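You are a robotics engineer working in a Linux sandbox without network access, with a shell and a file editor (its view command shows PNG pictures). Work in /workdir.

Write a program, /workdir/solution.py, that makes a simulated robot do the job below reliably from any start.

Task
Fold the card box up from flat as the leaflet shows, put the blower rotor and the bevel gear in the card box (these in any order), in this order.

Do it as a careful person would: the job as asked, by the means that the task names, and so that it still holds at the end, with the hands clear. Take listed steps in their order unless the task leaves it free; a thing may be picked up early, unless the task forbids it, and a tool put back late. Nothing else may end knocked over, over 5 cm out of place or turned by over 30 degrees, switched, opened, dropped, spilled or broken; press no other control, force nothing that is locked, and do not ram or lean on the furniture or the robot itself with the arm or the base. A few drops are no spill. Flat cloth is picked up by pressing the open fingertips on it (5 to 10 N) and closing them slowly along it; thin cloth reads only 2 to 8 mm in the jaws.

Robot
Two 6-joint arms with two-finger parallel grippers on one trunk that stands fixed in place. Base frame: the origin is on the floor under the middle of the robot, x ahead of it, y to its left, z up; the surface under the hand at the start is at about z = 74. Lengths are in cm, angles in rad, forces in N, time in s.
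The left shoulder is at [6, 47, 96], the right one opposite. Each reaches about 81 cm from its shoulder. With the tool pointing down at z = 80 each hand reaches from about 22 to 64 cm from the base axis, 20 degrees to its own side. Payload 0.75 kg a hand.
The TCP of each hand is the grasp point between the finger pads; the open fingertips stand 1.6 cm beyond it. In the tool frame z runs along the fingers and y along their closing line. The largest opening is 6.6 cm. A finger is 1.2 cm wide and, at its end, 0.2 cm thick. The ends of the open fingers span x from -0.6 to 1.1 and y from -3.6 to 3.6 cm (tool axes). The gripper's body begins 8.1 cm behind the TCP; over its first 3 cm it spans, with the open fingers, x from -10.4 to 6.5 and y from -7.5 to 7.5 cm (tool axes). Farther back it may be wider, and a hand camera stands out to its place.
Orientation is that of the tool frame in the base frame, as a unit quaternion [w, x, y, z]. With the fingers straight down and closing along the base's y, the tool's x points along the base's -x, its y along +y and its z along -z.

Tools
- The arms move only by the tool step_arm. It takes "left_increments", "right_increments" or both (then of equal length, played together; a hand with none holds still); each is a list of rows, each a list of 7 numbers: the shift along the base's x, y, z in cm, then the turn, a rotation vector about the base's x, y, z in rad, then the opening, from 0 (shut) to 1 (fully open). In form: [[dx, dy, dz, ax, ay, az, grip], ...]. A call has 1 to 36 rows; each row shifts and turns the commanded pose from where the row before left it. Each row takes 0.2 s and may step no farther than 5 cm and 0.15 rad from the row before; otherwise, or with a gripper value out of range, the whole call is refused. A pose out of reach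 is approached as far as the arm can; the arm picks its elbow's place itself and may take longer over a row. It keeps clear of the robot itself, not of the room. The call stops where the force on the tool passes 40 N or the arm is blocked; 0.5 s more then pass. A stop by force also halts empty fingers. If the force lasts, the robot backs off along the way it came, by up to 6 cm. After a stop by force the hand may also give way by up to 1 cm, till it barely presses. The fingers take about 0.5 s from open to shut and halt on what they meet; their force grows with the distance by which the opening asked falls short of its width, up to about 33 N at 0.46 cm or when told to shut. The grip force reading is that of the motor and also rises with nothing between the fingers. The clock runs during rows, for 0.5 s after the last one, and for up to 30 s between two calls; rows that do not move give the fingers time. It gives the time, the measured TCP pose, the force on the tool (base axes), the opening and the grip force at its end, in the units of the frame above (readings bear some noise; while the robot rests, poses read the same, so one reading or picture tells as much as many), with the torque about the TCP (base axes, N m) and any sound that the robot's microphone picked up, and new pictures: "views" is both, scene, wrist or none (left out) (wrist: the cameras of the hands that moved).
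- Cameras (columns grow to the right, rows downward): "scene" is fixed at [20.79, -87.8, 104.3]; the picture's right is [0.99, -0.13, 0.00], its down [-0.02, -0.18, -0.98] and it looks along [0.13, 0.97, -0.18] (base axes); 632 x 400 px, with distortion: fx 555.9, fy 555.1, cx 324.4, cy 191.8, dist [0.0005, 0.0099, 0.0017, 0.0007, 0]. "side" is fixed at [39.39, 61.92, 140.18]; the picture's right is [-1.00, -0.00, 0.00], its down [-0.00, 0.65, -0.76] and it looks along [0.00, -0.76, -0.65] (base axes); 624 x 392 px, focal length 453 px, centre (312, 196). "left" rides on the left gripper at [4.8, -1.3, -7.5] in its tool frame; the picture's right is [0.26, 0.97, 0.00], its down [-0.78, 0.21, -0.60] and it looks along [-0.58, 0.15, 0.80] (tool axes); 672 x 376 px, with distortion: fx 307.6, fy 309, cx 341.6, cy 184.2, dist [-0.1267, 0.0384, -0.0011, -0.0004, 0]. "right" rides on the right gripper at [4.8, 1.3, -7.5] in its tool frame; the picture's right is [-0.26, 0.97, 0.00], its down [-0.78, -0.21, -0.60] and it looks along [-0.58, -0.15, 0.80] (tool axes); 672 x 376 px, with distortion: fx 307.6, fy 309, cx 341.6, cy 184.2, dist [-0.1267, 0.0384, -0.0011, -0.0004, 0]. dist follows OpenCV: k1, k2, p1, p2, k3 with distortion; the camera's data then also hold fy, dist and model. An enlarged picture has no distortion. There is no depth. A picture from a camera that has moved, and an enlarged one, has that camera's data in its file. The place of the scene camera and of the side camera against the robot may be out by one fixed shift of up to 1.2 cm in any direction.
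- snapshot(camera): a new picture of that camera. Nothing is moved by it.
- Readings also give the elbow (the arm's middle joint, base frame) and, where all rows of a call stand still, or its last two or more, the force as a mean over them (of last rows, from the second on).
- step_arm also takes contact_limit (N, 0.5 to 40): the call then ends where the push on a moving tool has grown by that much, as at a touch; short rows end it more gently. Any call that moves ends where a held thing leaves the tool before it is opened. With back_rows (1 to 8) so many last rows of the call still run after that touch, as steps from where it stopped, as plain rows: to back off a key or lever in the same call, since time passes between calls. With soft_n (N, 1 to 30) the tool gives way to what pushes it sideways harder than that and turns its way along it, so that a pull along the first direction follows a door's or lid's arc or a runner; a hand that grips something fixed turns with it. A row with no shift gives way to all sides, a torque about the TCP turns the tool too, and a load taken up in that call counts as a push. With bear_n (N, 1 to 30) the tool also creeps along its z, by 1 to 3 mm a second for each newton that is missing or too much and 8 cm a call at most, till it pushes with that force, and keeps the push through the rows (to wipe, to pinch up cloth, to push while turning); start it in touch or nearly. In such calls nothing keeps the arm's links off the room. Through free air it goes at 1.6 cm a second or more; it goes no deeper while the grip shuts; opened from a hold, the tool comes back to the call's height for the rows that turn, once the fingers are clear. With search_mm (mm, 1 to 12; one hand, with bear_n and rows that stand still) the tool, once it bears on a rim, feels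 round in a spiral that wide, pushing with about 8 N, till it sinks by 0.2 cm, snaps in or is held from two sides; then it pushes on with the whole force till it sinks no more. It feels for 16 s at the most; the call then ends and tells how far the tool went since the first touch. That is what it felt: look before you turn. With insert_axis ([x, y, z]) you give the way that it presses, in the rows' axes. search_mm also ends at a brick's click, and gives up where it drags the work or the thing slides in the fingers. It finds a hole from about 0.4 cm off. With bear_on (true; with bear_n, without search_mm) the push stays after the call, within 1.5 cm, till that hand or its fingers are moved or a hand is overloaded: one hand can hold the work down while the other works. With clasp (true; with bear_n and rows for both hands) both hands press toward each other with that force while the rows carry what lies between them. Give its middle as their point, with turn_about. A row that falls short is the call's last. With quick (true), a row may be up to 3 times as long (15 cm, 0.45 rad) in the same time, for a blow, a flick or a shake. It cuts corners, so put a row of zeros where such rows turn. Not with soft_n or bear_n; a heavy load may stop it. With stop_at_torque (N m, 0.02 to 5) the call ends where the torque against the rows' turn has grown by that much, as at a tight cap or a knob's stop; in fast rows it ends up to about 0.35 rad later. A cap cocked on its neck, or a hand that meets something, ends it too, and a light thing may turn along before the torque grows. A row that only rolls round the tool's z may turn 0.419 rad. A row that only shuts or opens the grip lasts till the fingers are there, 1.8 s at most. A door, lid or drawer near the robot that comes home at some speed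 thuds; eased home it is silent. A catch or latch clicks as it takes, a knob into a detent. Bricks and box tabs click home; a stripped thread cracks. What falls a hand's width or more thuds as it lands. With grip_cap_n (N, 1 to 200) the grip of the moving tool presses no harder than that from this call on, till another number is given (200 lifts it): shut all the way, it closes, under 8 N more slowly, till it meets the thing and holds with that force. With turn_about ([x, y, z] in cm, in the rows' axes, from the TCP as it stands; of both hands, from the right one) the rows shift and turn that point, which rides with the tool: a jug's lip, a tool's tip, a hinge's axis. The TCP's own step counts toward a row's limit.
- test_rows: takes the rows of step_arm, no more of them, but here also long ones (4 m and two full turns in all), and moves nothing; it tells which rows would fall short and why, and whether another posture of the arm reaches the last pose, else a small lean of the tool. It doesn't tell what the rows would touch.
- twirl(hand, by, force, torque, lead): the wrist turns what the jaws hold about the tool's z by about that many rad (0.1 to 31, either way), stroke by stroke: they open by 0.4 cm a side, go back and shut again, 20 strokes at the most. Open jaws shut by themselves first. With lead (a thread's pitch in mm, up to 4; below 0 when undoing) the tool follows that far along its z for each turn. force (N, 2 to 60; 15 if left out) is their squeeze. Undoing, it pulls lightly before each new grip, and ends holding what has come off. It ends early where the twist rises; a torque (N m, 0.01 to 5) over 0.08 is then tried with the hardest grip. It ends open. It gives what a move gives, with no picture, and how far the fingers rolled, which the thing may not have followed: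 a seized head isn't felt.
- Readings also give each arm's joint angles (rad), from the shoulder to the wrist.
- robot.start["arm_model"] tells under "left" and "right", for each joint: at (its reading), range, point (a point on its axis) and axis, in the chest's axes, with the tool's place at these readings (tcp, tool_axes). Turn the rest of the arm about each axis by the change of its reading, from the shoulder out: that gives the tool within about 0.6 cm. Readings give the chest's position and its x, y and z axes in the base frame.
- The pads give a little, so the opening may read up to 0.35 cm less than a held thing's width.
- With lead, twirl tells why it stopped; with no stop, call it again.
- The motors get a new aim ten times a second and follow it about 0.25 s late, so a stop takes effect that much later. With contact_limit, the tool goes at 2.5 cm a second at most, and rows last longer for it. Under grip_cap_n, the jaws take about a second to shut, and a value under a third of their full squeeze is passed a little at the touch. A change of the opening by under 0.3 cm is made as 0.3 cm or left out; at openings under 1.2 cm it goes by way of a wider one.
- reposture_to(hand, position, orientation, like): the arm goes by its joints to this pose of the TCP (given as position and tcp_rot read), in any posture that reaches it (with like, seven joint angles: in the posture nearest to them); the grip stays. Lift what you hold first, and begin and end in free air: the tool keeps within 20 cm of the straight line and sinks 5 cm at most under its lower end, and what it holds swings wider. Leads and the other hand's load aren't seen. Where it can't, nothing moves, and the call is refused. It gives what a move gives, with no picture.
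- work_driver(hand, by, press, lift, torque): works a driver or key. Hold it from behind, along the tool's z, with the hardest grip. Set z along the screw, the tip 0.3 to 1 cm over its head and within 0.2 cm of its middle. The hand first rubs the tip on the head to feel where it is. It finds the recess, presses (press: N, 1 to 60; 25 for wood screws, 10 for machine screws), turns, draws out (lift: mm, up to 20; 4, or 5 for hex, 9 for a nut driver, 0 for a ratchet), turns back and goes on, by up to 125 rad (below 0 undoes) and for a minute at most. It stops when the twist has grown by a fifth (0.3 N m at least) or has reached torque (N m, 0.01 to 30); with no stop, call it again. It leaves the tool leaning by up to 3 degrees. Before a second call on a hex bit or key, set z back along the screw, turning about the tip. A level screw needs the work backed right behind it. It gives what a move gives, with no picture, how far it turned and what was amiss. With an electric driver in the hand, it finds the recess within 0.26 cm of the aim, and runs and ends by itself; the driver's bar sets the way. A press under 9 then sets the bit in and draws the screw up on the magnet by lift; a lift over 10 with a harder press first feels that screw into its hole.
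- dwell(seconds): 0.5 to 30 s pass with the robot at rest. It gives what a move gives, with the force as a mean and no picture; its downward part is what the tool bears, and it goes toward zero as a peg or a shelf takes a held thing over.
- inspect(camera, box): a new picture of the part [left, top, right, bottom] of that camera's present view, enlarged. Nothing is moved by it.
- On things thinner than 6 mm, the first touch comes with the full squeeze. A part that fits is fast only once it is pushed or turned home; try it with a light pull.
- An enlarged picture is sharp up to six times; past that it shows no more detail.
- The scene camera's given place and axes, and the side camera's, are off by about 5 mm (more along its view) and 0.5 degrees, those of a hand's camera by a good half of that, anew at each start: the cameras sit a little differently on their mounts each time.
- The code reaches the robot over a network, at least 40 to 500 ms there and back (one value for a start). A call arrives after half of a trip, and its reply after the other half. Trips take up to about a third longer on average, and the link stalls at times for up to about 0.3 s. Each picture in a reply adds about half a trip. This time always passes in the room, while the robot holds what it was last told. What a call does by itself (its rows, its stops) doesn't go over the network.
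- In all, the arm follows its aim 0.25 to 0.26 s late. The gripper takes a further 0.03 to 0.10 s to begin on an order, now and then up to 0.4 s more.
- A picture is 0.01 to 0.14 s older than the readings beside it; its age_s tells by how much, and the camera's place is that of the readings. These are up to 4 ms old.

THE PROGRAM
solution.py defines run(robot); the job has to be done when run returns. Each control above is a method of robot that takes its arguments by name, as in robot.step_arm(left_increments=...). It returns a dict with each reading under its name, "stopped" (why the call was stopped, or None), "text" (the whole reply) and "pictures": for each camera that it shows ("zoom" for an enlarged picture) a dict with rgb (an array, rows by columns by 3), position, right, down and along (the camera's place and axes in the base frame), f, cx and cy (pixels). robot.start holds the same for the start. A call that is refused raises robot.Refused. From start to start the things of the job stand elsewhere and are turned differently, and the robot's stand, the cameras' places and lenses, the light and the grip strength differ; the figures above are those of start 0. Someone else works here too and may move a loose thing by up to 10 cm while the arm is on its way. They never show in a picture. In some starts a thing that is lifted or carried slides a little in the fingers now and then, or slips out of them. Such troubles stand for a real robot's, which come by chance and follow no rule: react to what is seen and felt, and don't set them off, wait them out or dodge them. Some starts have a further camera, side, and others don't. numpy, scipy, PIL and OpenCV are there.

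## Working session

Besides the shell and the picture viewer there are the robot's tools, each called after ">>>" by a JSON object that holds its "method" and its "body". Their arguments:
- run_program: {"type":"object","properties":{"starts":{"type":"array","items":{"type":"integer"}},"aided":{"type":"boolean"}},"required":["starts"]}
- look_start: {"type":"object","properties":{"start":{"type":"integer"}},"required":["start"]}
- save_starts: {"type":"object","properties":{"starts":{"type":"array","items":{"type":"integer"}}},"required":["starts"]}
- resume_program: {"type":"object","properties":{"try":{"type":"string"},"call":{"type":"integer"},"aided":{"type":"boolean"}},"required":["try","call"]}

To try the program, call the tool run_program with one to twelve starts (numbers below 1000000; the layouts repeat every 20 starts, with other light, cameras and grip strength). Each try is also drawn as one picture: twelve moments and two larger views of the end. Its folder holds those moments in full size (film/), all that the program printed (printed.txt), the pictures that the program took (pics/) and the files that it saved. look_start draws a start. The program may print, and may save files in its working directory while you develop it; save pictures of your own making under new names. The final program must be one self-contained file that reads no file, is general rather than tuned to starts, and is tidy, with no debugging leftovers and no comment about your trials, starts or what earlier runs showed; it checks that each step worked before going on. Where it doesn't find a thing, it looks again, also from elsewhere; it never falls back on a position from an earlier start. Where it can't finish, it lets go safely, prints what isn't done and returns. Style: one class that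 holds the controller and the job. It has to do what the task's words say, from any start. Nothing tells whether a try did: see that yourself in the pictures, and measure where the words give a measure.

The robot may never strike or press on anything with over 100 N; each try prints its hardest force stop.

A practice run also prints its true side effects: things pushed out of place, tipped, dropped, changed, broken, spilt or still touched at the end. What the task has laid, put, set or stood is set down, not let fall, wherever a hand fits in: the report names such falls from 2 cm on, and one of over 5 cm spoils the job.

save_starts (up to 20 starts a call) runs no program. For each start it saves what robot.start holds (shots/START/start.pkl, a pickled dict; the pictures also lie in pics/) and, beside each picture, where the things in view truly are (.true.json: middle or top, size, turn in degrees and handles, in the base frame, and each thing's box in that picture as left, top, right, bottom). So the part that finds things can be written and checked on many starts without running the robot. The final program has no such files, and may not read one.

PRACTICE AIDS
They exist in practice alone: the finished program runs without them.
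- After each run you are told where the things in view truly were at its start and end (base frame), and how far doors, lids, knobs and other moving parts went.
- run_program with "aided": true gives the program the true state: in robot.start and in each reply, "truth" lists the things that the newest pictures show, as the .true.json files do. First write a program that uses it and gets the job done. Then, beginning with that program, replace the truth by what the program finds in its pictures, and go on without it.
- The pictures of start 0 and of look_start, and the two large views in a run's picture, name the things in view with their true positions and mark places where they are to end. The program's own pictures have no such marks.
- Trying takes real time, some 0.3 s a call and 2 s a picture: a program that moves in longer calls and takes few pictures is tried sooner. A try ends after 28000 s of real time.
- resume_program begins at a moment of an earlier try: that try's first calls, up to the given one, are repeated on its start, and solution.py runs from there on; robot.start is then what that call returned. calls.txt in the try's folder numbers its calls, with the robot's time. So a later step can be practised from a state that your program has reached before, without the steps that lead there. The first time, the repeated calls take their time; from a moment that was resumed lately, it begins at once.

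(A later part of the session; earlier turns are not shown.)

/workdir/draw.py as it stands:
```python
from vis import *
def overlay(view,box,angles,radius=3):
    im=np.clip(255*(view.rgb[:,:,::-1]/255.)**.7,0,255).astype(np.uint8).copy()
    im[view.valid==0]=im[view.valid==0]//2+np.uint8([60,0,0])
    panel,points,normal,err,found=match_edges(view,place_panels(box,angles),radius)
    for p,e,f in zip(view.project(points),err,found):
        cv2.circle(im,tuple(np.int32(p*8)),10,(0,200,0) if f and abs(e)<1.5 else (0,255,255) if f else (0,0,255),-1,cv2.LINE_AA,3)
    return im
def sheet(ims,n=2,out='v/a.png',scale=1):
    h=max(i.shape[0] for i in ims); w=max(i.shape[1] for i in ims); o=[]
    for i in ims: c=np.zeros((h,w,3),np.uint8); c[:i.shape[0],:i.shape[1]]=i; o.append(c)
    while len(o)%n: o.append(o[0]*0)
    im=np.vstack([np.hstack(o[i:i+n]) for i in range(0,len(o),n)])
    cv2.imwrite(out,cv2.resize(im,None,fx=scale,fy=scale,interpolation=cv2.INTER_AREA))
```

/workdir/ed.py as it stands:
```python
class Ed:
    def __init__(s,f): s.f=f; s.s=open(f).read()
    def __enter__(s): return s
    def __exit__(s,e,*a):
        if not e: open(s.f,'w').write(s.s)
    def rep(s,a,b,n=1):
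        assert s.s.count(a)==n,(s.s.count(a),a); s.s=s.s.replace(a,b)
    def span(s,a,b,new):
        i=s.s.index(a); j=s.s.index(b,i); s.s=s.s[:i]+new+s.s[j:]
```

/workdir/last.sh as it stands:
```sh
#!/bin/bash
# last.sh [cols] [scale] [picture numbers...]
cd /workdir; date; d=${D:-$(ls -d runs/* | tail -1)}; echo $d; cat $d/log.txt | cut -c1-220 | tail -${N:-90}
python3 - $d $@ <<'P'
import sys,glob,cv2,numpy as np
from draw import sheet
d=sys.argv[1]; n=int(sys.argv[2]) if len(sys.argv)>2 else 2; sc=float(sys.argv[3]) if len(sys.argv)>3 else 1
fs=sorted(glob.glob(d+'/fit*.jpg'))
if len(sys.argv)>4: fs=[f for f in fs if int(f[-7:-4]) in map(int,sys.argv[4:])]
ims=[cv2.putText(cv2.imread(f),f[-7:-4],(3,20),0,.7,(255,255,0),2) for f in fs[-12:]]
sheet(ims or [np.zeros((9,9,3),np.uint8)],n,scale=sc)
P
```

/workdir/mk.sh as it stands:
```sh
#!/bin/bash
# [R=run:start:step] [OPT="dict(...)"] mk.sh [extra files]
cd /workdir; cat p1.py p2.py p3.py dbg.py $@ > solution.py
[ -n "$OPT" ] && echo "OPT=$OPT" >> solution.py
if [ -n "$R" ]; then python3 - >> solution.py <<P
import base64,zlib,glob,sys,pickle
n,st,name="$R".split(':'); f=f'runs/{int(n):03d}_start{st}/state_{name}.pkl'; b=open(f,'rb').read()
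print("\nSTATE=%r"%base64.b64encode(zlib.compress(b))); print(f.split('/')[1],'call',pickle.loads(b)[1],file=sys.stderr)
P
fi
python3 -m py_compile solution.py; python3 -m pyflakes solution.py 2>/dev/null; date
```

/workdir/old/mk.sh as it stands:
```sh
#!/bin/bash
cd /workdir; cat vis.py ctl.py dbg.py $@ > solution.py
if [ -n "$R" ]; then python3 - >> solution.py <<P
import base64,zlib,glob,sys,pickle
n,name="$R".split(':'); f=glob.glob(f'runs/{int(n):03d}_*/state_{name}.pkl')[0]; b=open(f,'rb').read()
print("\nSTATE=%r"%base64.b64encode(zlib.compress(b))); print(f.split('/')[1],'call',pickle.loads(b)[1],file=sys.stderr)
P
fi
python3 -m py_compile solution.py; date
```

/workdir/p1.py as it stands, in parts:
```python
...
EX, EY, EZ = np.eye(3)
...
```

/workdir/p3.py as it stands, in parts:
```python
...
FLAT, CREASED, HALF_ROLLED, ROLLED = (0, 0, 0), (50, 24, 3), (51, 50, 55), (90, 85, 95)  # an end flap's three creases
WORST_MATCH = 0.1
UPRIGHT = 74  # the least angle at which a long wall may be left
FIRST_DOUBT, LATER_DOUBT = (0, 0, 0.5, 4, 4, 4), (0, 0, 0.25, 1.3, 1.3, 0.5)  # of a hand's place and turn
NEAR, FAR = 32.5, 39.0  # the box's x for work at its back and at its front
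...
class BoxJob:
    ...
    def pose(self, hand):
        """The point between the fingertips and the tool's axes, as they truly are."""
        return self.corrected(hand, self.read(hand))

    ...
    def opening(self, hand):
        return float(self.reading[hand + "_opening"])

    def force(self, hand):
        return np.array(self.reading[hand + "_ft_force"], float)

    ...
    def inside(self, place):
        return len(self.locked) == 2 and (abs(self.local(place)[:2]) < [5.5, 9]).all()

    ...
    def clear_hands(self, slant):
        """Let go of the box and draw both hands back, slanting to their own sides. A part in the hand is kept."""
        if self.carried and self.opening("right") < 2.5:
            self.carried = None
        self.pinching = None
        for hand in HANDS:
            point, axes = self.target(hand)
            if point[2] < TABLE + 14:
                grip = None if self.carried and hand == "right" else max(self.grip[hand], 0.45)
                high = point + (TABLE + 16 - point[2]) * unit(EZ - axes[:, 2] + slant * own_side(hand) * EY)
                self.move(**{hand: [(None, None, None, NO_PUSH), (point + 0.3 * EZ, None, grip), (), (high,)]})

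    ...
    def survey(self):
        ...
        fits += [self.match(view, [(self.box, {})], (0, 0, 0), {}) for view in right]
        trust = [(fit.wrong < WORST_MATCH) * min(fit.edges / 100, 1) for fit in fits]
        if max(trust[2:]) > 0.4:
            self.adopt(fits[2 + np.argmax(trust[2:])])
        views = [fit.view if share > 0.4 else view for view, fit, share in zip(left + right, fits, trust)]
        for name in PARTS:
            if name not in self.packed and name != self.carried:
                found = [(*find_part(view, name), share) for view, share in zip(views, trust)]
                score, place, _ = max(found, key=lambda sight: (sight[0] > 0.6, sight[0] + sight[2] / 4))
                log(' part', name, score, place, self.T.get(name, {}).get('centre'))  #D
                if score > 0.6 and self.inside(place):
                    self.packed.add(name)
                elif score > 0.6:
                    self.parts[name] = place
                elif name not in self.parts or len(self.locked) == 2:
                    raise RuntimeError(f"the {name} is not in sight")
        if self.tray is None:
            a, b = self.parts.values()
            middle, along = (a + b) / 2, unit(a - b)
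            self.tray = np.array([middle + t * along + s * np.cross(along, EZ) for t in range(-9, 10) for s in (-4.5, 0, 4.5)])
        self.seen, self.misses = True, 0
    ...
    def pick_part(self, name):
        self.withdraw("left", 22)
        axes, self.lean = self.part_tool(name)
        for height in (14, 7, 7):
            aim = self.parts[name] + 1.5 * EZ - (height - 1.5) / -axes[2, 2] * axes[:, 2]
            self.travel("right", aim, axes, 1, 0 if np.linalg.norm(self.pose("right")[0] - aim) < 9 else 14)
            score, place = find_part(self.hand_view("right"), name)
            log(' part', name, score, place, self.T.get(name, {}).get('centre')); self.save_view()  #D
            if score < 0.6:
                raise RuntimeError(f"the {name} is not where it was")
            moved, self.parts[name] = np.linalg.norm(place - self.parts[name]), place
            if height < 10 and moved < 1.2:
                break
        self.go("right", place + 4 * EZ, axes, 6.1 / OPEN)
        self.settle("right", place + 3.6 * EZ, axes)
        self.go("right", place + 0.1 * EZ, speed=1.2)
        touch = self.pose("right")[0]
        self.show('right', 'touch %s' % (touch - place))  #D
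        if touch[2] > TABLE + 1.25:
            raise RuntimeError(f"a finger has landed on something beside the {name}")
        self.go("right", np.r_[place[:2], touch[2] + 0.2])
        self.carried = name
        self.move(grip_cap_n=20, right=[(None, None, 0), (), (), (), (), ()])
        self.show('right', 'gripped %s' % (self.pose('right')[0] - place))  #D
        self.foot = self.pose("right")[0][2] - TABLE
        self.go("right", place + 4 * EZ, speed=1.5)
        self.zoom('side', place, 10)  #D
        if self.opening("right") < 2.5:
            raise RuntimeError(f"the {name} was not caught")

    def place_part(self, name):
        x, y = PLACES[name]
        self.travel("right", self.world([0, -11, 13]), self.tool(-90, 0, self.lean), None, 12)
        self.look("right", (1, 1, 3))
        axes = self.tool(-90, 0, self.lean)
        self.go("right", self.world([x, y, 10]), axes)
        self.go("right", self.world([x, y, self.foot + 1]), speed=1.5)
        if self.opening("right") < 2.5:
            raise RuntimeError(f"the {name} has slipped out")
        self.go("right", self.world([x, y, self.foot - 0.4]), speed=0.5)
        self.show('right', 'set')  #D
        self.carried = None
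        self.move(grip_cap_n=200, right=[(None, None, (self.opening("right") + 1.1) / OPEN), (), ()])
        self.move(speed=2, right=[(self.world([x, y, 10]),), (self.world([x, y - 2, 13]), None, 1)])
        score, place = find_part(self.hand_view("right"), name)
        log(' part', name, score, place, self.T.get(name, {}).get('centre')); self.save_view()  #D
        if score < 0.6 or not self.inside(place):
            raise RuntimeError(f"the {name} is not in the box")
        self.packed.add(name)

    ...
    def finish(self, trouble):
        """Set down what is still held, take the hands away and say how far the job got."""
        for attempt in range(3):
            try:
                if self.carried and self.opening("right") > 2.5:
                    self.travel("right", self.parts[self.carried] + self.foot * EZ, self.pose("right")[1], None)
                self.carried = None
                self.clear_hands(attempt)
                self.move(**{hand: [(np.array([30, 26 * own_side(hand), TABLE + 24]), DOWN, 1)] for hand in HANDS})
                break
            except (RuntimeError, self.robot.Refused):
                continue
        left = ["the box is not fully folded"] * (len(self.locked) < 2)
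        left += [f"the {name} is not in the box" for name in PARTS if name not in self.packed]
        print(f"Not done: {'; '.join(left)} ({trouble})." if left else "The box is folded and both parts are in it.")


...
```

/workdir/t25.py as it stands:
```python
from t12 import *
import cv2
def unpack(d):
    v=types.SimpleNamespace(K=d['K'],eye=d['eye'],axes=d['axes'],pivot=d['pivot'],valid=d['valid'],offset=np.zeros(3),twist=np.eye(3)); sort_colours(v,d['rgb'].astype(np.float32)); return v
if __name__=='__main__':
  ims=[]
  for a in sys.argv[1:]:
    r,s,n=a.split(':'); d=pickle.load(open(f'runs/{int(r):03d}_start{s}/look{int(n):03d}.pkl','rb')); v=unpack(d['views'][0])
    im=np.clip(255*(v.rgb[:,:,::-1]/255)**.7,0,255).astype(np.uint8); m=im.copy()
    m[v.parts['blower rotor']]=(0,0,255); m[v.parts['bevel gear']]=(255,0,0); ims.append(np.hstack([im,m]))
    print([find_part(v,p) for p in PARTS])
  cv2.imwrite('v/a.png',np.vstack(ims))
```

View /workdir/runs/093_start41/film.png

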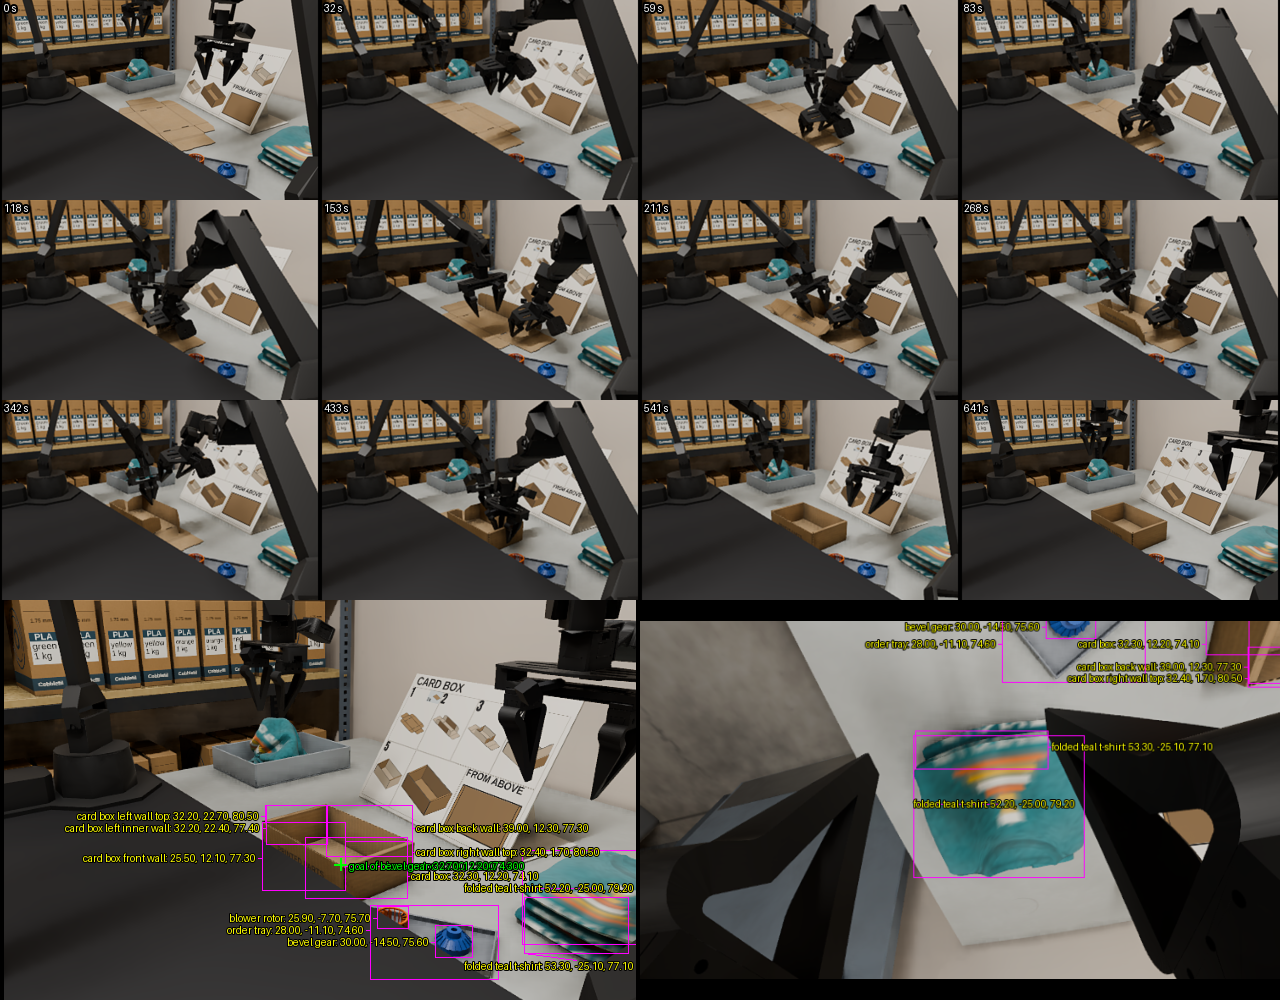

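```bash
cd /workdir && sed -n '/STEP 19/,/STEP 20/p' runs/093_start41/log.txt | cut -c1-200; python3 t25.py 93:41:60 93:41:66
```

```text
STEP 19 pick_part blower rotor call 318 t533 | 
 axes right (-90, 0, -27)
 axes right (-90, 0, -27, 90)
 part blower rotor 0.60 [26.5  -7.77 74.  ] None
FAILED RuntimeError('the blower rotor is not where it was') ['pick_part:1227'] 
 pic 55
STEP 20 survey  call 323 t541 | 
[(0.5282105211010607, array([26.7, -7.7, 74. ])), (0.8415341098275395, array([ 29.6, -14.6,  74. ]))]
[(0.5208724779601553, array([26.7, -7.7, 74. ])), (0.8451183717209987, array([ 29.6, -14.5,  74. ]))]
```

View /workdir/v/a.png

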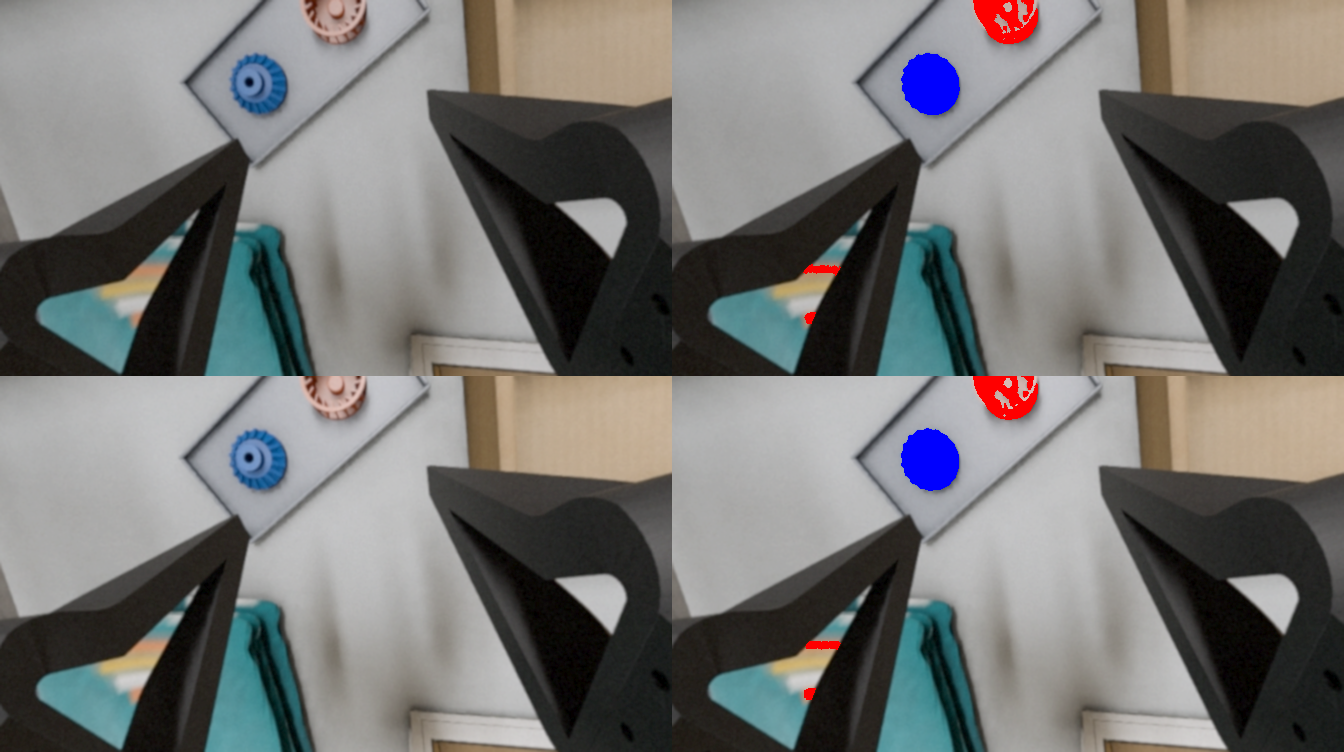

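```bash
cd /workdir && grep -B22 -A3 "FAILED" runs/093_start43/log.txt | cut -c1-220; echo; grep -B14 -A12 "FAILED" runs/093_start53/log.txt | cut -c1-220; echo; grep -B10 -A12 "FAILED" runs/093_start49/log.txt | cut -c1-220
```

```text
 look16 r 8+88/100 box [31.3 16.7  5.1] dz -0.74 w [-2.1  0.8 -2.2] B26
 hold [  0.     0.   -22.12] t150 r [-1.6 -9.2  0.4] F [ 4.  4. 25.] op 0.0/24 | 
 axes left (90, 14.0, 12)
 look17 l 8+44/125 box [31.  16.6  6.9] dz -0.16 w [ 1.6 -0.9 -4.7] B29
 look18 l 7+57/89 box [30.9 16.8  6.9] dz -0.07 w [ 1.5 -1.  -4.7] B29
 beside t160 l [ 9.5 -2.4  2.8] F [ 4. -4. -4.] op 6.6/0 | 
   m[-0.4 -0.3 0.3] [8 -2 -3] [6.8 -2.7 4.3] H[-0.3 -0.0 -0.0] [1 4 22] [-1.5 -9.3 0.4] 
   m[-0.9 -0.4 0.2] [9 -5 -6] [4.5 -2.9 5.5] H[-0.1 -0.1 -0.1] [2 6 25] [-1.5 -9.3 0.3] 
   m[-1.5 -0.3 0.1] [10 -3 -4] [2.5 -2.8 6.0] H[0.0 -0.1 -0.1] [-1 3 23] [-1.5 -9.3 0.4] 
   m[-1.5 -0.3 0.3] [8 -3 -2] [0.7 -2.8 6.1] H[0.0 -0.1 -0.1] [1 7 25] [-1.5 -9.3 0.3] 
   m[-1.3 -0.3 0.1] [7 -3 1] [-0.5 -2.8 5.2] H[-0.0 -0.1 -0.1] [-1 4 26] [-1.5 -9.3 0.3] 
   m[-0.2 -0.2 0.6] [3 -1 12] [-0.6 -2.7 4.4] H[-0.2 -0.1 -0.1] [1 4 26] [-1.5 -9.3 0.4] 
   m[-0.4 -0.2 0.4] [5 -2 8] [-0.9 -2.7 4.2] H[-0.3 -0.1 -0.0] [-1 2 26] [-1.6 -9.2 0.4] 
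   m[0.0 0.1 -0.0] [-4 3 1] [4.2 -2.4 5.9] H[-0.7 -0.1 -0.1] [2 4 30] [-1.6 -9.2 0.3] 
 look19 l 6+86/108 70+87/102 117+77/102 box [30.6 16.4  7.5] dz -0.18 w [ 1.3 -0.7 -4.7] B85 rb-10 lb-10
STEP 7 straighten 39.0 call 109 t188 | 
  # ['stops so far: 1, the hardest at 46 N', 'stopped in row 3 (right hand): the force on the tool passed its limit at 46 N (the readings are from after the stop); the commanded pose is now the measured one']
    ~l n3 d[-1.2  0.2 -1. ] max0.5 F[ 7. -2.  1.] push[-5. -3. -4.] at[-0.6 -2.8  5.2] r n3 d[-0.3 -0.  -0.1] max0.1 F[-2.  4. 26.] push[  3.   2. -28.] at[-1.6 -9.3  0.3]
    ~l n3 d[-1.   0.5 -2.3] max1.3 F[ 4. -1. 12.] push[-3. -2. -5.] at[-0.8 -2.7  4.4] r n3 d[-0.5  0.1  0. ] max0.2 F[ 0.  4. 26.] push[  2.   1. -27.] at[-1.6 -9.2  0.4]
    ~l n7 d[6.3 0.6 3. ] max1.4 F[-5.  3.  1.] push[0. 0. 0.] at[ 3.7 -2.4  5.9] r n7 d[-1.1 -0.  -0.2] max0.3 F[ 1.  4. 30.] push[  0.   0. -26.] at[-2.1 -9.2  0.3]
    ~l n6 d[-5.2  3.   7.3] max3.0 F[ 5. -2. -1.] push[0. 0. 0.] at[ 0.2  0.9 13.4]
    ~r n15 d[ 4.8 -9.9 21.1] max3.6 F[-1. -2.  1.] push[0. 0. 0.] at[-1.7 -9.2  0.3]
FAILED RuntimeError('a move was stopped') ['straighten:913', 'pinch_wall:886', 'withdraw:689', 'travel:683', 'move:646'] 
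 pic 20
STEP 8 survey  call 111 t191 | 
 look21 l 13+28/172 13+44/172 box [31.2 16.3  8.9] dz -0.22 w [ 1.4 -0.7 -4.7] B82 rb-10 lb-10

STEP 1 survey  call 0 t0 | 
 look1 l 14+21/211 14+37/211 box [35.1 26.3 22.2] dz -0.19 w [-1.5  1.7  0.2] 
 look2 l 20+23/276 20+38/276 box [35.5 26.  22.7] dz -0.02 w [-0.9  2.   0.1] 
 aligned 0 [-1.48  1.65  1.62]
 look3 r 38+-7/20 box [35.1 26.3 23.6] dz -0.02 w [-1.8  0.4 -0.8] 
 look4 r 1000+-10/0 box [35.1 26.3 23.6] dz 0.00 w [0. 0. 0.] 
 part blower rotor 0.80 [21.99 -6.56 74.  ] None
 part bevel gear 0.80 [29.9 -7.2 74. ] None
STEP 2 slide_blank  call 6 t6 | 
 hover left (0, 14) 13
 look5 l 9+50/79 box [34.5 26.6 22. ] dz -0.27 w [-1.5  0.7  1.2] 
 hover right (-2.5, -14) 28
 look6 r 18+90/101 box [35.1 26.4 23.7] dz -0.39 w [-1.7  0.9 -0.8] 
  # ["right hand out of reach, approached as far as the arm can: row 13 (row 13: the arm would meet the robot's body; short by 0.9 cm and 0.0 rad)"]
FAILED RuntimeError('a pose was out of reach') ['slide_blank:874', 'move:651'] 
 pic 7
STEP 3 survey  call 19 t33 | 
 look8 l 16+9/214 16+27/213 box [33.  23.3 -1.9] dz -0.30 w [-1.5  1.3  1.2] 
 look9 l 18+14/261 18+32/260 box [33.1 23.2 -1.4] dz -0.20 w [-0.7  1.5  1.2] 
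 aligned 0 [-1.52  1.34  1.95]
 look10 r 30+-1/52 box [33.  23.3 -1.2] dz -0.61 w [-1.2 -0.3 -0.8] 
 look11 r 90+20/22 box [33.  23.3 -1.2] dz -0.38 w [-1.1  0.4 -0.6] 
 part blower rotor 0.90 [21.99 -6.38 74.  ] None
 part bevel gear 0.83 [29.76 -7.78 74.  ] None
STEP 4 open_wall 1 call 27 t47 | 
 hover right (0.5, -13.5) 28
 look12 r 14+43/100 box [33.1 23.5 -1. ] dz -0.50 w [-0.3  0.3 -0.1] 

 beside t250 l [-9.4 -2.5  2.8] F [-0.  0. -3.] op 6.6/0 | 
   m[0.5 -0.9 0.5] [-3 1 -3] [-6.8 -3.2 4.4] H[-0.3 -0.4 -0.1] [6 4 27] [0.7 -9.9 0.3] 
   m[0.6 -0.9 0.4] [-5 1 -6] [-4.8 -3.3 5.6] H[-0.3 -0.5 -0.1] [10 4 24] [0.7 -9.9 0.3] 
   m[0.9 -0.9 0.4] [-8 5 -0] [-2.9 -3.4 6.1] H[-0.4 -0.5 -0.1] [12 6 26] [0.7 -9.9 0.3] 
   m[0.7 -1.0 0.4] [-9 4 1] [-1.3 -3.5 6.0] H[-0.4 -0.5 -0.1] [10 4 25] [0.7 -9.9 0.2] 
   m[0.5 -0.9 0.4] [-6 1 3] [0.2 -3.4 5.1] H[-0.4 -0.5 -0.1] [14 8 25] [0.7 -9.9 0.2] 
   m[0.1 -1.0 0.9] [-8 5 14] [0.9 -3.4 4.3] H[-0.4 -0.6 -0.1] [6 3 25] [0.7 -9.9 0.2] 
   m[0.4 -1.0 0.6] [-5 -1 9] [1.1 -3.4 4.0] H[-0.4 -0.6 -0.1] [5 3 26] [0.7 -9.9 0.2] 
   m[-0.0 0.1 -0.1] [3 -4 -2] [-3.6 -2.4 5.7] H[-0.5 -0.6 -0.1] [2 2 30] [0.7 -9.9 0.2] 
 look28 l 109+161/33 118+174/42 250+217/30 box [37.8 13.1  5.8] dz 0.43 w [ 1.5 -2.8 -1.2] F89 B90 lf5 rb-10 lb-10
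FAILED RuntimeError('the box does not look as it should') ['raise_wall:996', 'look:727', 'adopt:719'] 
 pic 29
STEP 10 survey  call 182 t277 | 
 look30 l 47+83/157 111+70/55 204+65/33 box [38.  11.  -0.4] dz -0.31 w [ 0.3 -0.9 -1.3] F82 B81 rb-10 lb-10
 look31 l 34+108/112 39+100/95 66+111/83 box [39.  11.9 -1.3] dz -0.10 w [ 0.6 -2.  -1.4] F78 B86 rb-10 lb-10
 look32 r 65+41/80 box [38.  11.  -0.4] dz -0.04 w [-5.1  2.9 -3. ] F82 B81 rb-10 lb-10
 look33 r 242+110/16 box [38.  11.  -0.4] dz -0.15 w [ 0.3  3.8 -2.3] F82 B81 rb-10 lb-10
 part blower rotor 0.94 [ 37.33 -22.66  74.  ] None
 part bevel gear 0.84 [ 44.6  -19.59  74.  ] None
STEP 11 fold_ear -1 1 call 190 t290 | 
 hover right (1.2, -9.2) 28
 look34 r 47+135/48 box [39.1 11.3 -0.9] dz -0.27 w [-4.4  3.1 -2.8] F82 B81 rb-10 lb-10
 hold [  0.     0.   -23.17] t316 r [ 0.9 -9.3  0. ] F [ 2.  4. 23.] op 0.0/23 | 
```

```bash
cd /workdir && cp p2.py p2_093.bak && cp p3.py p3_093.bak && python3 - <<'P'
from ed import Ed
with Ed('p3.py') as e:
    e.rep('''WORST_MATCH = 0.1
''','''WORST_MATCH = 0.1
PART_SEEN, PART_CLEAR = 0.45, 0.65  # scores of a part that is partly hidden or tipped over, and of one in full view
''')
    e.rep('''    def force(self, hand):''','''    def holds_part(self):
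        return self.opening("right") > 1.0

    def force(self, hand):''')
    e.rep('''if self.carried and self.opening("right") < 2.5:''','''if not self.holds_part():''')
    e.rep('''if self.opening("right") < 2.5:''','''if not self.holds_part():''',2)
    e.rep('''if self.carried and self.opening("right") > 2.5:''','''if self.carried and self.holds_part():''')
    e.rep('''(sight[0] > 0.6, sight[0] + sight[2] / 4)''','''(sight[0] > PART_SEEN, sight[0] + sight[2] / 4)''')
    e.rep('''if score > 0.6 and self.inside(place):''','''if score > PART_SEEN and self.inside(place):''')
    e.rep('''elif score > 0.6:''','''elif score > PART_SEEN:''')
    e.rep('''        for height in (14, 7, 7):
            aim = self.parts[name] + 1.5 * EZ - (height - 1.5) / -axes[2, 2] * axes[:, 2]
''','''        for height, aside in ((13, 4), (7, 1), (7, 1)):
            aim = self.parts[name] + 1.5 * EZ - (height - 1.5) / -axes[2, 2] * axes[:, 2] + aside * axes[:, 0]
''')
    e.rep('''np.linalg.norm(self.pose("right")[0] - aim) < 9 else 14''','''np.linalg.norm(self.pose("right")[0] - aim) < 10 else 14''')
    e.rep('''            if score < 0.6:
''','''            if score < PART_SEEN:
''')
    e.rep('''if height < 10 and moved < 1.2:''','''if height < 10 and moved < 1.2 and score > PART_CLEAR:''')
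    e.rep('''if score < 0.6 or not self.inside(place):''','''if score < PART_SEEN or not self.inside(place):''')
P
grep -n "holds_part\|PART_SEEN\|PART_CLEAR" p3.py; R=93:41:19 ./mk.sh
```

```text
15:PART_SEEN, PART_CLEAR = 0.45, 0.65  # scores of a part that is partly hidden or tipped over, and of one in full view
86:    def holds_part(self):
337:        if not self.holds_part():
378:                score, place, _ = max(found, key=lambda sight: (sight[0] > PART_SEEN, sight[0] + sight[2] / 4))
380:                if score > PART_SEEN and self.inside(place):
382:                elif score > PART_SEEN:
815:            if score < PART_SEEN:
818:            if height < 10 and moved < 1.2 and score > PART_CLEAR:
834:        if not self.holds_part():
844:        if not self.holds_part():
853:        if score < PART_SEEN or not self.inside(place):
910:                if self.carried and self.holds_part():
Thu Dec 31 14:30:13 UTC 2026093_start41 call 318
```

>>> {"method": "resume_program", "body": {"try": "093_start41", "call": 318, "aided": false}}

```text
start 41: the program ran to its end; ended at 593 s after 42 calls; force stops 0; side effects: none; picture: runs/094_start41/film.png
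truly, at the start (base frame, cm): card box middle [38.7, 23.0, 74.1], turned -101.0 degrees; blower rotor middle [25.9, -7.7, 75.7], turned -149.0 degrees; card box inside top [39.1, 22.9, 74.3], turned -101.0 degrees; bevel gear middle [30.0, -14.5, 75.6], turned -149.0 degrees; card box right inner wall middle [34.8, 2.4, 74.1], turned to 0.0 degrees (shut 90.0, open 0.0); order tray middle [28.0, -11.1, 74.6], turned -149.0 degrees; card box right wall top middle [35.4, 5.8, 74.1], turned to 0.0 degrees (shut 90.0, open 0.0); card box right outer wall middle [36.1, 9.2, 74.1], turned to 0.0 degrees (shut 90.0, open 0.0); card box right back ear middle [45.7, 7.9, 74.1], turned to 0.0 degrees (shut 90.0, open 0.0); card box right front ear middle [26.7, 11.6, 74.1], turned to 0.0 degrees (shut 90.0, open 0.0); card box left front ear middle [31.8, 38.0, 74.1], turned to 0.0 degrees (shut 90.0, open 0.0); card box left outer wall middle [41.4, 36.7, 74.1], turned to 0.0 degrees (shut 90.0, open 0.0); card box front wall middle [29.1, 24.8, 74.1], turned to 0.0 degrees (shut 90.0, open 0.0); folded teal t-shirt middle [52.2, -25.0, 79.2], turned -90.0 degrees; card box left wall top middle [42.1, 40.1, 74.1], turned to 0.0 degrees (shut 90.0, open 0.0); folded teal t-shirt middle [53.3, -25.1, 77.1], turned -89.0 degrees
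truly, at the end (base frame, cm): card box middle [31.8, 11.9, 74.1], turned -89.0 degrees; blower rotor middle [32.1, 13.2, 75.6], turned 123.0 degrees; bevel gear middle [31.9, 8.1, 75.5], turned -142.0 degrees; card box left wall top middle [31.7, 22.4, 80.5], turned to 87.8 degrees (shut 90.0, open 0.0); card box left front ear middle [27.9, 22.4, 77.3], turned to 89.6 degrees (shut 90.0, open 0.0); card box left outer wall middle [31.7, 22.8, 77.3], turned to 89.5 degrees (shut 90.0, open 0.0); card box left inner wall middle [31.7, 22.1, 77.4], turned to 91.6 degrees (shut 90.0, open 0.0); card box left back ear middle [35.4, 22.5, 77.2], turned to 89.6 degrees (shut 90.0, open 0.0); card box front wall middle [25.0, 11.8, 77.3], turned to 86.5 degrees (shut 90.0, open 0.0); card box back wall middle [38.5, 12.0, 77.3], turned to 88.8 degrees (shut 90.0, open 0.0); order tray middle [28.7, -12.0, 74.6], turned -146.0 degrees; folded teal t-shirt middle [52.2, -25.0, 79.2], turned -90.0 degrees; card box right wall top middle [31.9, 1.4, 80.5], turned to 88.7 degrees (shut 90.0, open 0.0); folded teal t-shirt middle [53.3, -25.1, 77.1], turned -89.0 degrees; card box right inner wall middle [31.9, 1.8, 77.4], turned to 90.6 degrees (shut 90.0, open 0.0); card box right front ear middle [28.1, 1.4, 77.3], turned to 89.6 degrees (shut 90.0, open 0.0)
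truly, parts that move: card box right inner wall turns from 90 (shut) to 0 (open) degrees: 0 at the start, 0 to 108.7 on the way, 90.6 at the end; card box right wall top turns from 90 (shut) to 0 (open) degrees: 0 at the start, 0 to 99.2 on the way, 88.7 at the end; card box right outer wall turns from 90 (shut) to 0 (open) degrees: 0 at the start, 0 to 90.4 on the way, 89.5 at the end; card box right back ear turns from 90 (shut) to 0 (open) degrees: 0 at the start, -22.7 to 157.2 on the way, 89.6 at the end; card box right front ear turns from 90 (shut) to 0 (open) degrees: 0 at the start, -38.9 to 142.5 on the way, 89.6 at the end; card box left front ear turns from 90 (shut) to 0 (open) degrees: 0 at the start, -38.9 to 142.3 on the way, 89.6 at the end; card box left outer wall turns from 90 (shut) to 0 (open) degrees: 0 at the start, -0.2 to 90.4 on the way, 89.5 at the end; card box front wall turns from 90 (shut) to 0 (open) degrees: 0 at the start, 0 to 149.5 on the way, 86.5 at the end
The box is folded and both parts are in it.
```

```bash
cd /workdir && cat runs/094_start41/log.txt | cut -c1-200; D=runs/094_start41 N=0 ./last.sh 3 0.65
```

```text
STEP 19 pick_part blower rotor call 318 t533 | 
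 axes right (-90, 0, -27)
 axes right (-90, 0, -27, 90)
 part blower rotor 0.87 [25.82 -7.78 74.  ] None
 part blower rotor 0.92 [25.93 -7.95 74.  ] None
 touch [0.07 0.26 0.49] t546 r [ -6.6 -20.2   0.5] F [-5. -6.  6.] op 6.0/0 | 
 gripped [-0.07  0.05  0.47] t550 r [ -6.7 -20.4   0.5] F [3. 6. 0.] op 4.2/20 | 
 pic 56
STEP 20 place_part blower rotor call 331 t551 | 
 look57 r 54+137/24 box [31.8 12.  -0. ] dz 0.14 w [ 2.5  2.9 -3.1] F86 B86 rf90 lf90 rb90 lb90 Ro90 Rt85 Ri95 Lo90 Lt85 Li95
 set t561 r [0.3 1.7 0.6] F [1. 2. 6.] op 4.2/20 | 
 part blower rotor 0.98 [32.07 13.63 74.  ] None
STEP 21 pick_part bevel gear call 339 t564 | 
 axes right (-90, 0, -15)
 axes right (-90, 0, -15, 0)
 part bevel gear 0.82 [ 29.74 -15.01  74.  ] None
 part bevel gear 0.79 [ 29.71 -14.89  74.  ] None
 touch [0.14 0.15 0.68] t572 r [ -2.  -26.7   0.7] F [-1. -2. 14.] op 6.1/2 | 
 gripped [0.05 0.05 0.66] t575 r [ -2.1 -26.8   0.7] F [ 1.  4. -0.] op 4.1/20 | 
 pic 61
STEP 22 place_part bevel gear call 350 t577 | 
 look62 r 30+177/28 box [31.8 12.1  0.4] dz 0.22 w [ 2.6  2.9 -3.1] F86 B86 rf90 lf90 rb90 lb90 Ro90 Rt85 Ri95 Lo90 Lt85 Li95
 set t584 r [ 0.1 -3.8  0.7] F [1. 1. 5.] op 4.1/19 | 
 part bevel gear 0.84 [31.83  8.3  74.  ] None
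END None  [None, None]
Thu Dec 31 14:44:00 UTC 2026
runs/094_start41
```

View /workdir/v/a.png

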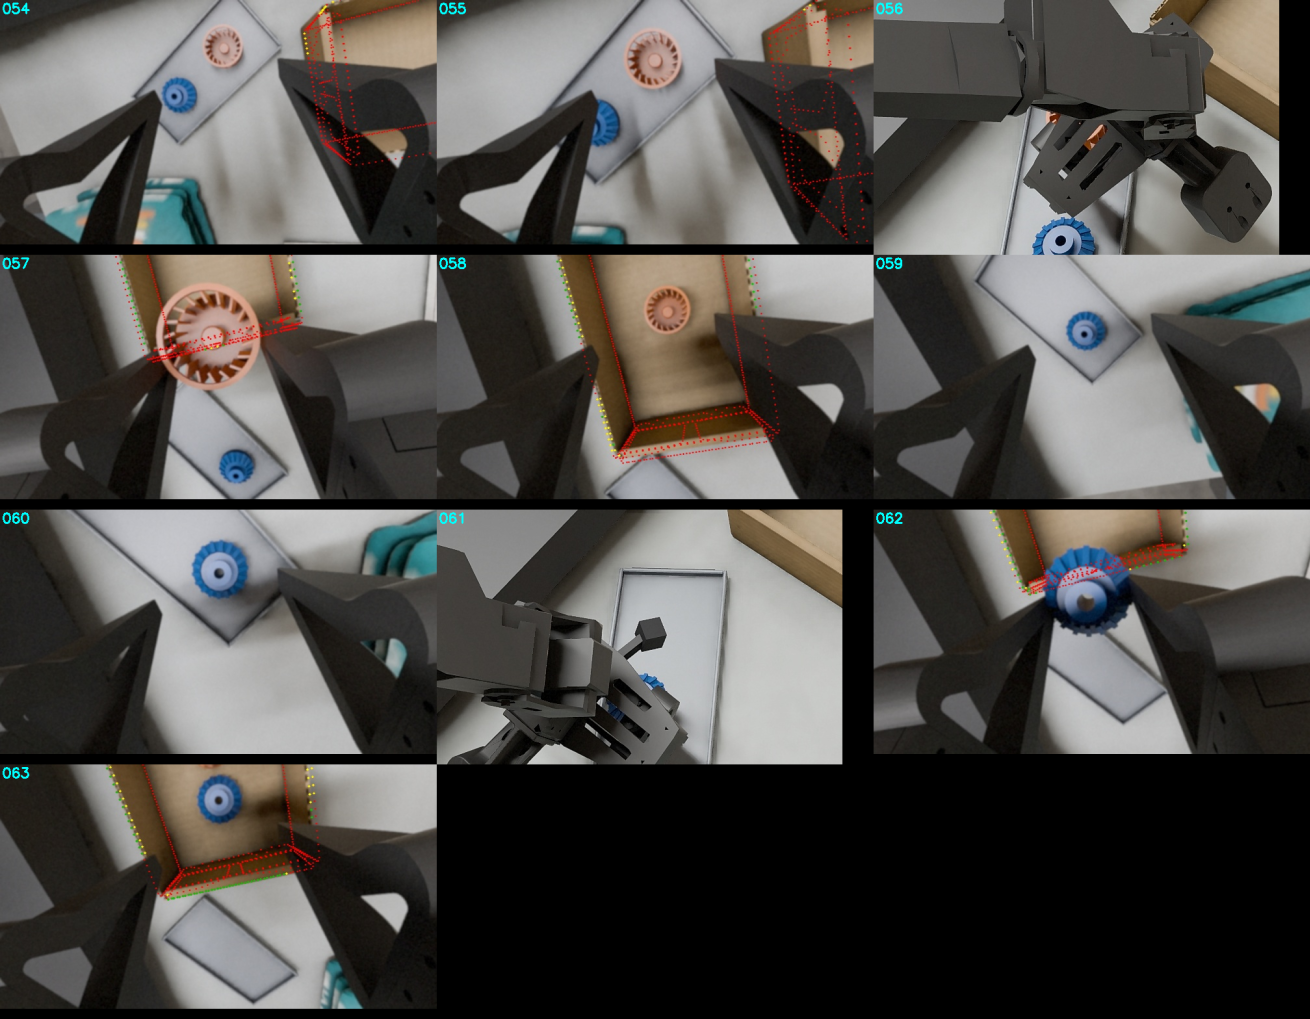

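```bash
cd /workdir && for d in runs/093_start*; do echo "== $d"; grep -E "^ part|gripped|^ set" $d/log.txt | cut -c1-75 | sed 's/ None//; s/part blower rotor/R/; s/part bevel gear/G/; s/ 74. *\]/]/' | awk '{printf "%s;", $0}' | sed 's/  */ /g' | cut -c1-700; echo; done
```

```text
== runs/093_start40
 R 0.90 [ 30.13 -22.46 ]; G 0.82 [ 37.79 -24.13 ]; R 0.94 [ 30.99 -24.29 ]; G 0.83 [ 38.51 -26.5 ]; R 0.92 [ 32.78 -24.37 ]; R 0.97 [ 32.61 -24.88 ]; gripped [ 0.04 -0.05 0.67] t549 r [ 0.8 -30.8 0.7] F [1. 0. 1.] op 4.2; set t559 r [0.1 1.8 1.2] F [0. 0. 8.] op 4.2/19 | ; R 0.92 [32.04 7.77]; G 0.78 [ 40.48 -26.2 ]; G 0.75 [ 40.23 -26.42 ]; gripped [0.27 0.11 0.92] t574 r [ 8. -32.4 0.9] F [5. 2. 2.] op 4.2/19; set t583 r [ 0.1 -3.8 1.1] F [-1. -2. 10.] op 4.2/19 | ; G 0.79 [32.22 2.24];

== runs/093_start41
 R 0.84 [26.95 -7.1 ]; G 0.87 [ 31.05 -13.61 ]; R 0.90 [27.65 -7.46]; G 0.84 [ 32.04 -14.16 ]; R 0.60 [26.5 -7.77]; R 0.85 [27.94 -7.85]; G 0.84 [ 29.55 -14.52 ]; R 0.53 [26.69 -7.71]; R 0.87 [28.01 -7.8 ]; G 0.84 [ 29.52 -14.56 ]; R 0.52 [26.73 -7.7 ]; R 0.82 [27.93 -7.86]; G 0.85 [ 29.41 -14.49 ]; R 0.53 [26.68 -7.69]; R 0.82 [27.91 -7.91]; G 0.85 [ 29.51 -14.45 ]; R 0.48 [26.83 -7.73]; R 0.85 [28.02 -7.9 ]; G 0.84 [ 29.54 -14.51 ]; R 0.47 [26.84 -7.74]; R 0.82 [27.91 -7.92]; G 0.84 [ 29.55 -14.51 ];

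== runs/093_start42
 R 0.94 [ 33.36 -12.45 ]; G 0.85 [ 41.17 -11.92 ]; R 0.95 [ 33.17 -12.56 ]; G 0.86 [ 40.91 -12.06 ]; R 0.96 [ 34.17 -12.36 ]; R 0.98 [ 34.2 -12.5 ]; gripped [-0.19 0.04 0.59] t552 r [ 1.9 -18.5 0.6] F [3. 4. 1.] op 4.3; set t561 r [0.2 1.7 0.7] F [ 2. 2. 10.] op 4.3/17 | ; R 0.94 [31.78 7.65]; G 0.81 [ 41.62 -11.78 ]; G 0.77 [ 41.71 -11.78 ]; gripped [-0.18 -0.06 0.83] t578 r [ 9.3 -17.9 0.8] F [2. 1. 1.] op 4.0; set t586 r [ 0.1 -3.8 0.7] F [1. 2. 5.] op 4.0/17 | ; G 0.83 [31.81 2.52];

== runs/093_start43
 R 0.95 [ 24.49 -21.03 ]; G 0.82 [ 24.79 -12.8 ]; R 0.96 [ 23.99 -21.13 ]; G 0.86 [ 24.64 -12.87 ]; R 0.97 [ 24.26 -21.01 ]; G 0.84 [ 24.57 -13.02 ]; R 0.98 [ 24.98 -19.6 ]; R 0.98 [ 25.02 -19.95 ]; gripped [-0. -0.08 0.58] t734 r [ -6.8 -25.5 0.6] F [ 3. 3. -1.] op ; set t748 r [0.1 1.7 0.9] F [-4. -7. 10.] op 4.2/18 | ; R 0.91 [31.77 7.62]; G 0.77 [ 25.26 -11.52 ]; G 0.75 [ 25.36 -12.07 ]; gripped [-0.01 0.16 0.88] t770 r [ -7. -17.5 0.9] F [3. 2. 2.] op 4.0; set t784 r [-0.1 -3.8 0.9] F [1. 3. 6.] op 4.0/18 | ; G 0.79 [31.64 2.16];

== runs/093_start44
 R 0.91 [ 26.79 -15.26 ]; G 0.83 [ 34.38 -17.3 ]; R 0.99 [ 25.88 -15.31 ]; G 0.83 [ 33.56 -17.53 ]; R 0.98 [ 26.41 -14.98 ]; R 0.99 [ 26.43 -15.21 ]; gripped [-0.02 -0.02 0.47] t607 r [ -5. -21. 0.5] F [2. 3. 0.] op 4.2; set t619 r [0.1 1.6 0.5] F [-0. 2. 8.] op 4.2/19 | ; R 0.97 [32.03 7.75]; G 0.78 [ 34.34 -17.48 ]; G 0.77 [ 34.27 -17.68 ]; gripped [-0.08 -0.08 0.68] t636 r [ 1.8 -23.9 0.7] F [ 2. 2. -0.] op ; set t646 r [ 0.1 -3.8 0.6] F [ 1. -1. 7.] op 4.2/19 | ; G 0.82 [32.23 2.55];

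== runs/093_start45
 R 0.90 [ 38.35 -22.74 ]; G 0.87 [ 46.9 -23.22 ]; R 0.94 [ 39.61 -23.61 ]; G 0.88 [ 47.18 -23.17 ]; R 0.88 [ 40.3 -23.83 ]; R 0.96 [ 40.22 -24.51 ]; gripped [ 0.06 -0.04 0.8 ] t570 r [ 8.5 -31. 0.8] F [4. 2. 0.] op 4.2; set t581 r [0.2 1.7 0.9] F [2. 2. 7.] op 4.2/17 | ; R 0.92 [32.27 9.04]; G 0.73 [ 47.63 -22.62 ]; G 0.75 [ 47.62 -22.89 ]; gripped [ 0.16 -0.07 1. ] t598 r [ 15.5 -30.2 1. ] F [4. 2. 2.] op 4.1; set t608 r [ 0. -3.8 0.9] F [1. 1. 6.] op 4.1/19 | ; G 0.81 [32.1 3.29];

== runs/093_start48
 R 0.94 [ 26.39 -23.2 ]; G 0.87 [ 34.14 -24.67 ]; R 0.95 [ 25.94 -23.15 ]; G 0.84 [ 33.53 -24.41 ]; R 0.97 [ 26.63 -21.77 ]; R 0.97 [ 26.65 -22.11 ]; gripped [0.21 0.38 0.55] t543 r [ -4. -27.9 0.5] F [-2. -2. 1.] op 4.3; set t553 r [0.2 1.7 0.6] F [2. 4. 9.] op 4.3/19 | ; R 0.96 [31.64 9.42]; G 0.71 [ 34.72 -23.69 ]; G 0.78 [ 34.86 -23.34 ]; gripped [-0.08 -0.11 0.56] t568 r [ 2.7 -30.7 0.6] F [-0. 0. 0.] op ; set t577 r [ 0.1 -4. 0.5] F [ 1. -0. 5.] op 4.1/19 | ; G 0.83 [31.37 3.66];

== runs/093_start49
 R 0.95 [ 37.6 -21.77 ]; G 0.84 [ 44.89 -18.74 ]; R 0.95 [ 37.29 -21.69 ]; G 0.84 [ 44.56 -18.65 ]; R 0.94 [ 37.33 -22.66 ]; G 0.84 [ 44.6 -19.59 ]; R 0.87 [ 38.07 -22.02 ]; R 0.98 [ 38.03 -21.62 ]; gripped [0.39 0.3 0.71] t656 r [ 6.3 -27.8 0.7] F [ 0. 1. -0.] op 4.2; set t666 r [0.3 1.8 0.8] F [-4. -9. 2.] op 4.2/18 | ; R 0.97 [32.42 9.32]; G 0.82 [ 45.66 -18.95 ]; G 0.80 [ 45.69 -18.48 ]; gripped [-0.15 -0.19 0.51] t686 r [ 13.2 -26.2 0.5] F [ 1. 1. -0.] op ; set t697 r [ 0.2 -3.8 0.6] F [-3. -6. 6.] op 4.3/18 | ; G 0.83 [32.1 4.03];

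== runs/093_start50
 R 0.96 [ 31.91 -15.61 ]; G 0.88 [ 39.24 -18.6 ]; R 0.96 [ 32.02 -15.59 ]; G 0.88 [ 39.36 -18.6 ]; R 0.94 [ 31.65 -16.01 ]; R 0.97 [ 31.67 -16.26 ]; gripped [ 0.02 -0.13 0.6 ] t616 r [ -0.5 -23.6 0.6] F [2. 1. 1.] op 4.2; set t626 r [0.2 1.5 0.5] F [-0. 0. 5.] op 4.2/19 | ; R 0.98 [31.92 9.15]; G 0.80 [ 38.98 -19.09 ]; G 0.78 [ 38.95 -19.23 ]; gripped [ 0.08 -0.14 0.69] t644 r [ 6.5 -26.7 0.7] F [2. 2. 0.] op 4.3; set t654 r [-0. -3.9 0.6] F [-1. -3. 5.] op 4.3/16 | ; G 0.86 [31.86 3.55];

== runs/093_start51
 R 0.96 [ 32.59 -30.46 ]; G 0.87 [ 34.14 -37.7 ]; R 0.92 [ 33.24 -31.28 ]; G 0.85 [ 34.83 -39.08 ]; R 0.98 [ 32.35 -30.99 ]; R 0.97 [ 32.72 -31.17 ]; gripped [0.56 0.36 0.74] t555 r [ 1.1 -37.4 0.7] F [-1. 0. 0.] op 4.2; set t565 r [0. 1.5 0.6] F [0. 1. 4.] op 4.2/18 | ; R 0.96 [31.96 7.82]; G 0.81 [ 33.97 -38.27 ]; G 0.77 [ 34.41 -38.51 ]; gripped [0.1 0.04 0.83] t585 r [ 2.9 -44.6 0.8] F [-1. -2. 5.] op 4.2; set t595 r [ 0.1 -4. 0.5] F [-0. -0. 2.] op 4.2/18 | ; G 0.86 [31.71 2.23];

== runs/093_start52
 R 0.98 [ 23.27 -17.32 ]; G 0.88 [ 30.77 -19.61 ]; R 0.98 [ 22.83 -17.24 ]; G 0.85 [ 30.38 -19.77 ]; R 0.96 [ 23.46 -17.33 ]; R 0.98 [ 23.44 -17.16 ]; gripped [0.23 0.49 0.56] t626 r [ -8.6 -23. 0.6] F [2. 2. 0.] op 4.2/19; set t639 r [0.2 1.8 0.8] F [0. 1. 8.] op 4.2/19 | ; R 0.96 [31.9 8.2]; G 0.80 [ 31.02 -19.56 ]; G 0.78 [ 31.04 -19.46 ]; gripped [-0.05 -0. 0.66] t663 r [ -1.3 -25.7 0.7] F [ 1. 1. -1.] op ; set t675 r [ 0.2 -3.8 0.7] F [-4. -7. 4.] op 4.2/20 | ; G 0.83 [32.04 2.45];

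== runs/093_start53
 R 0.80 [21.99 -6.56]; G 0.80 [29.9 -7.2]; R 0.90 [21.99 -6.38]; G 0.83 [29.76 -7.78]; R 0.97 [21.88 -6.6 ]; R 0.98 [21.9 -6.48]; gripped [0.57 0.09 0.7 ] t621 r [ -9.1 -15.3 0.7] F [ 1. 3. -0.] op 4.2; set t633 r [0.2 1.9 1. ] F [ -7. -11. 5.] op 4.2/19 | ; R 0.95 [33.27 11.81]; G 0.79 [29.71 -8.05]; G 0.77 [29.75 -7.96]; gripped [0.01 0.07 0.58] t653 r [ -3.9 -17.4 0.6] F [3. 3. 1.] op 4.0/19; set t666 r [ 0.4 -3.8 0.7] F [-3. -6. 3.] op 4.0/19 | ; G 0.82 [33.58 5.39];
```

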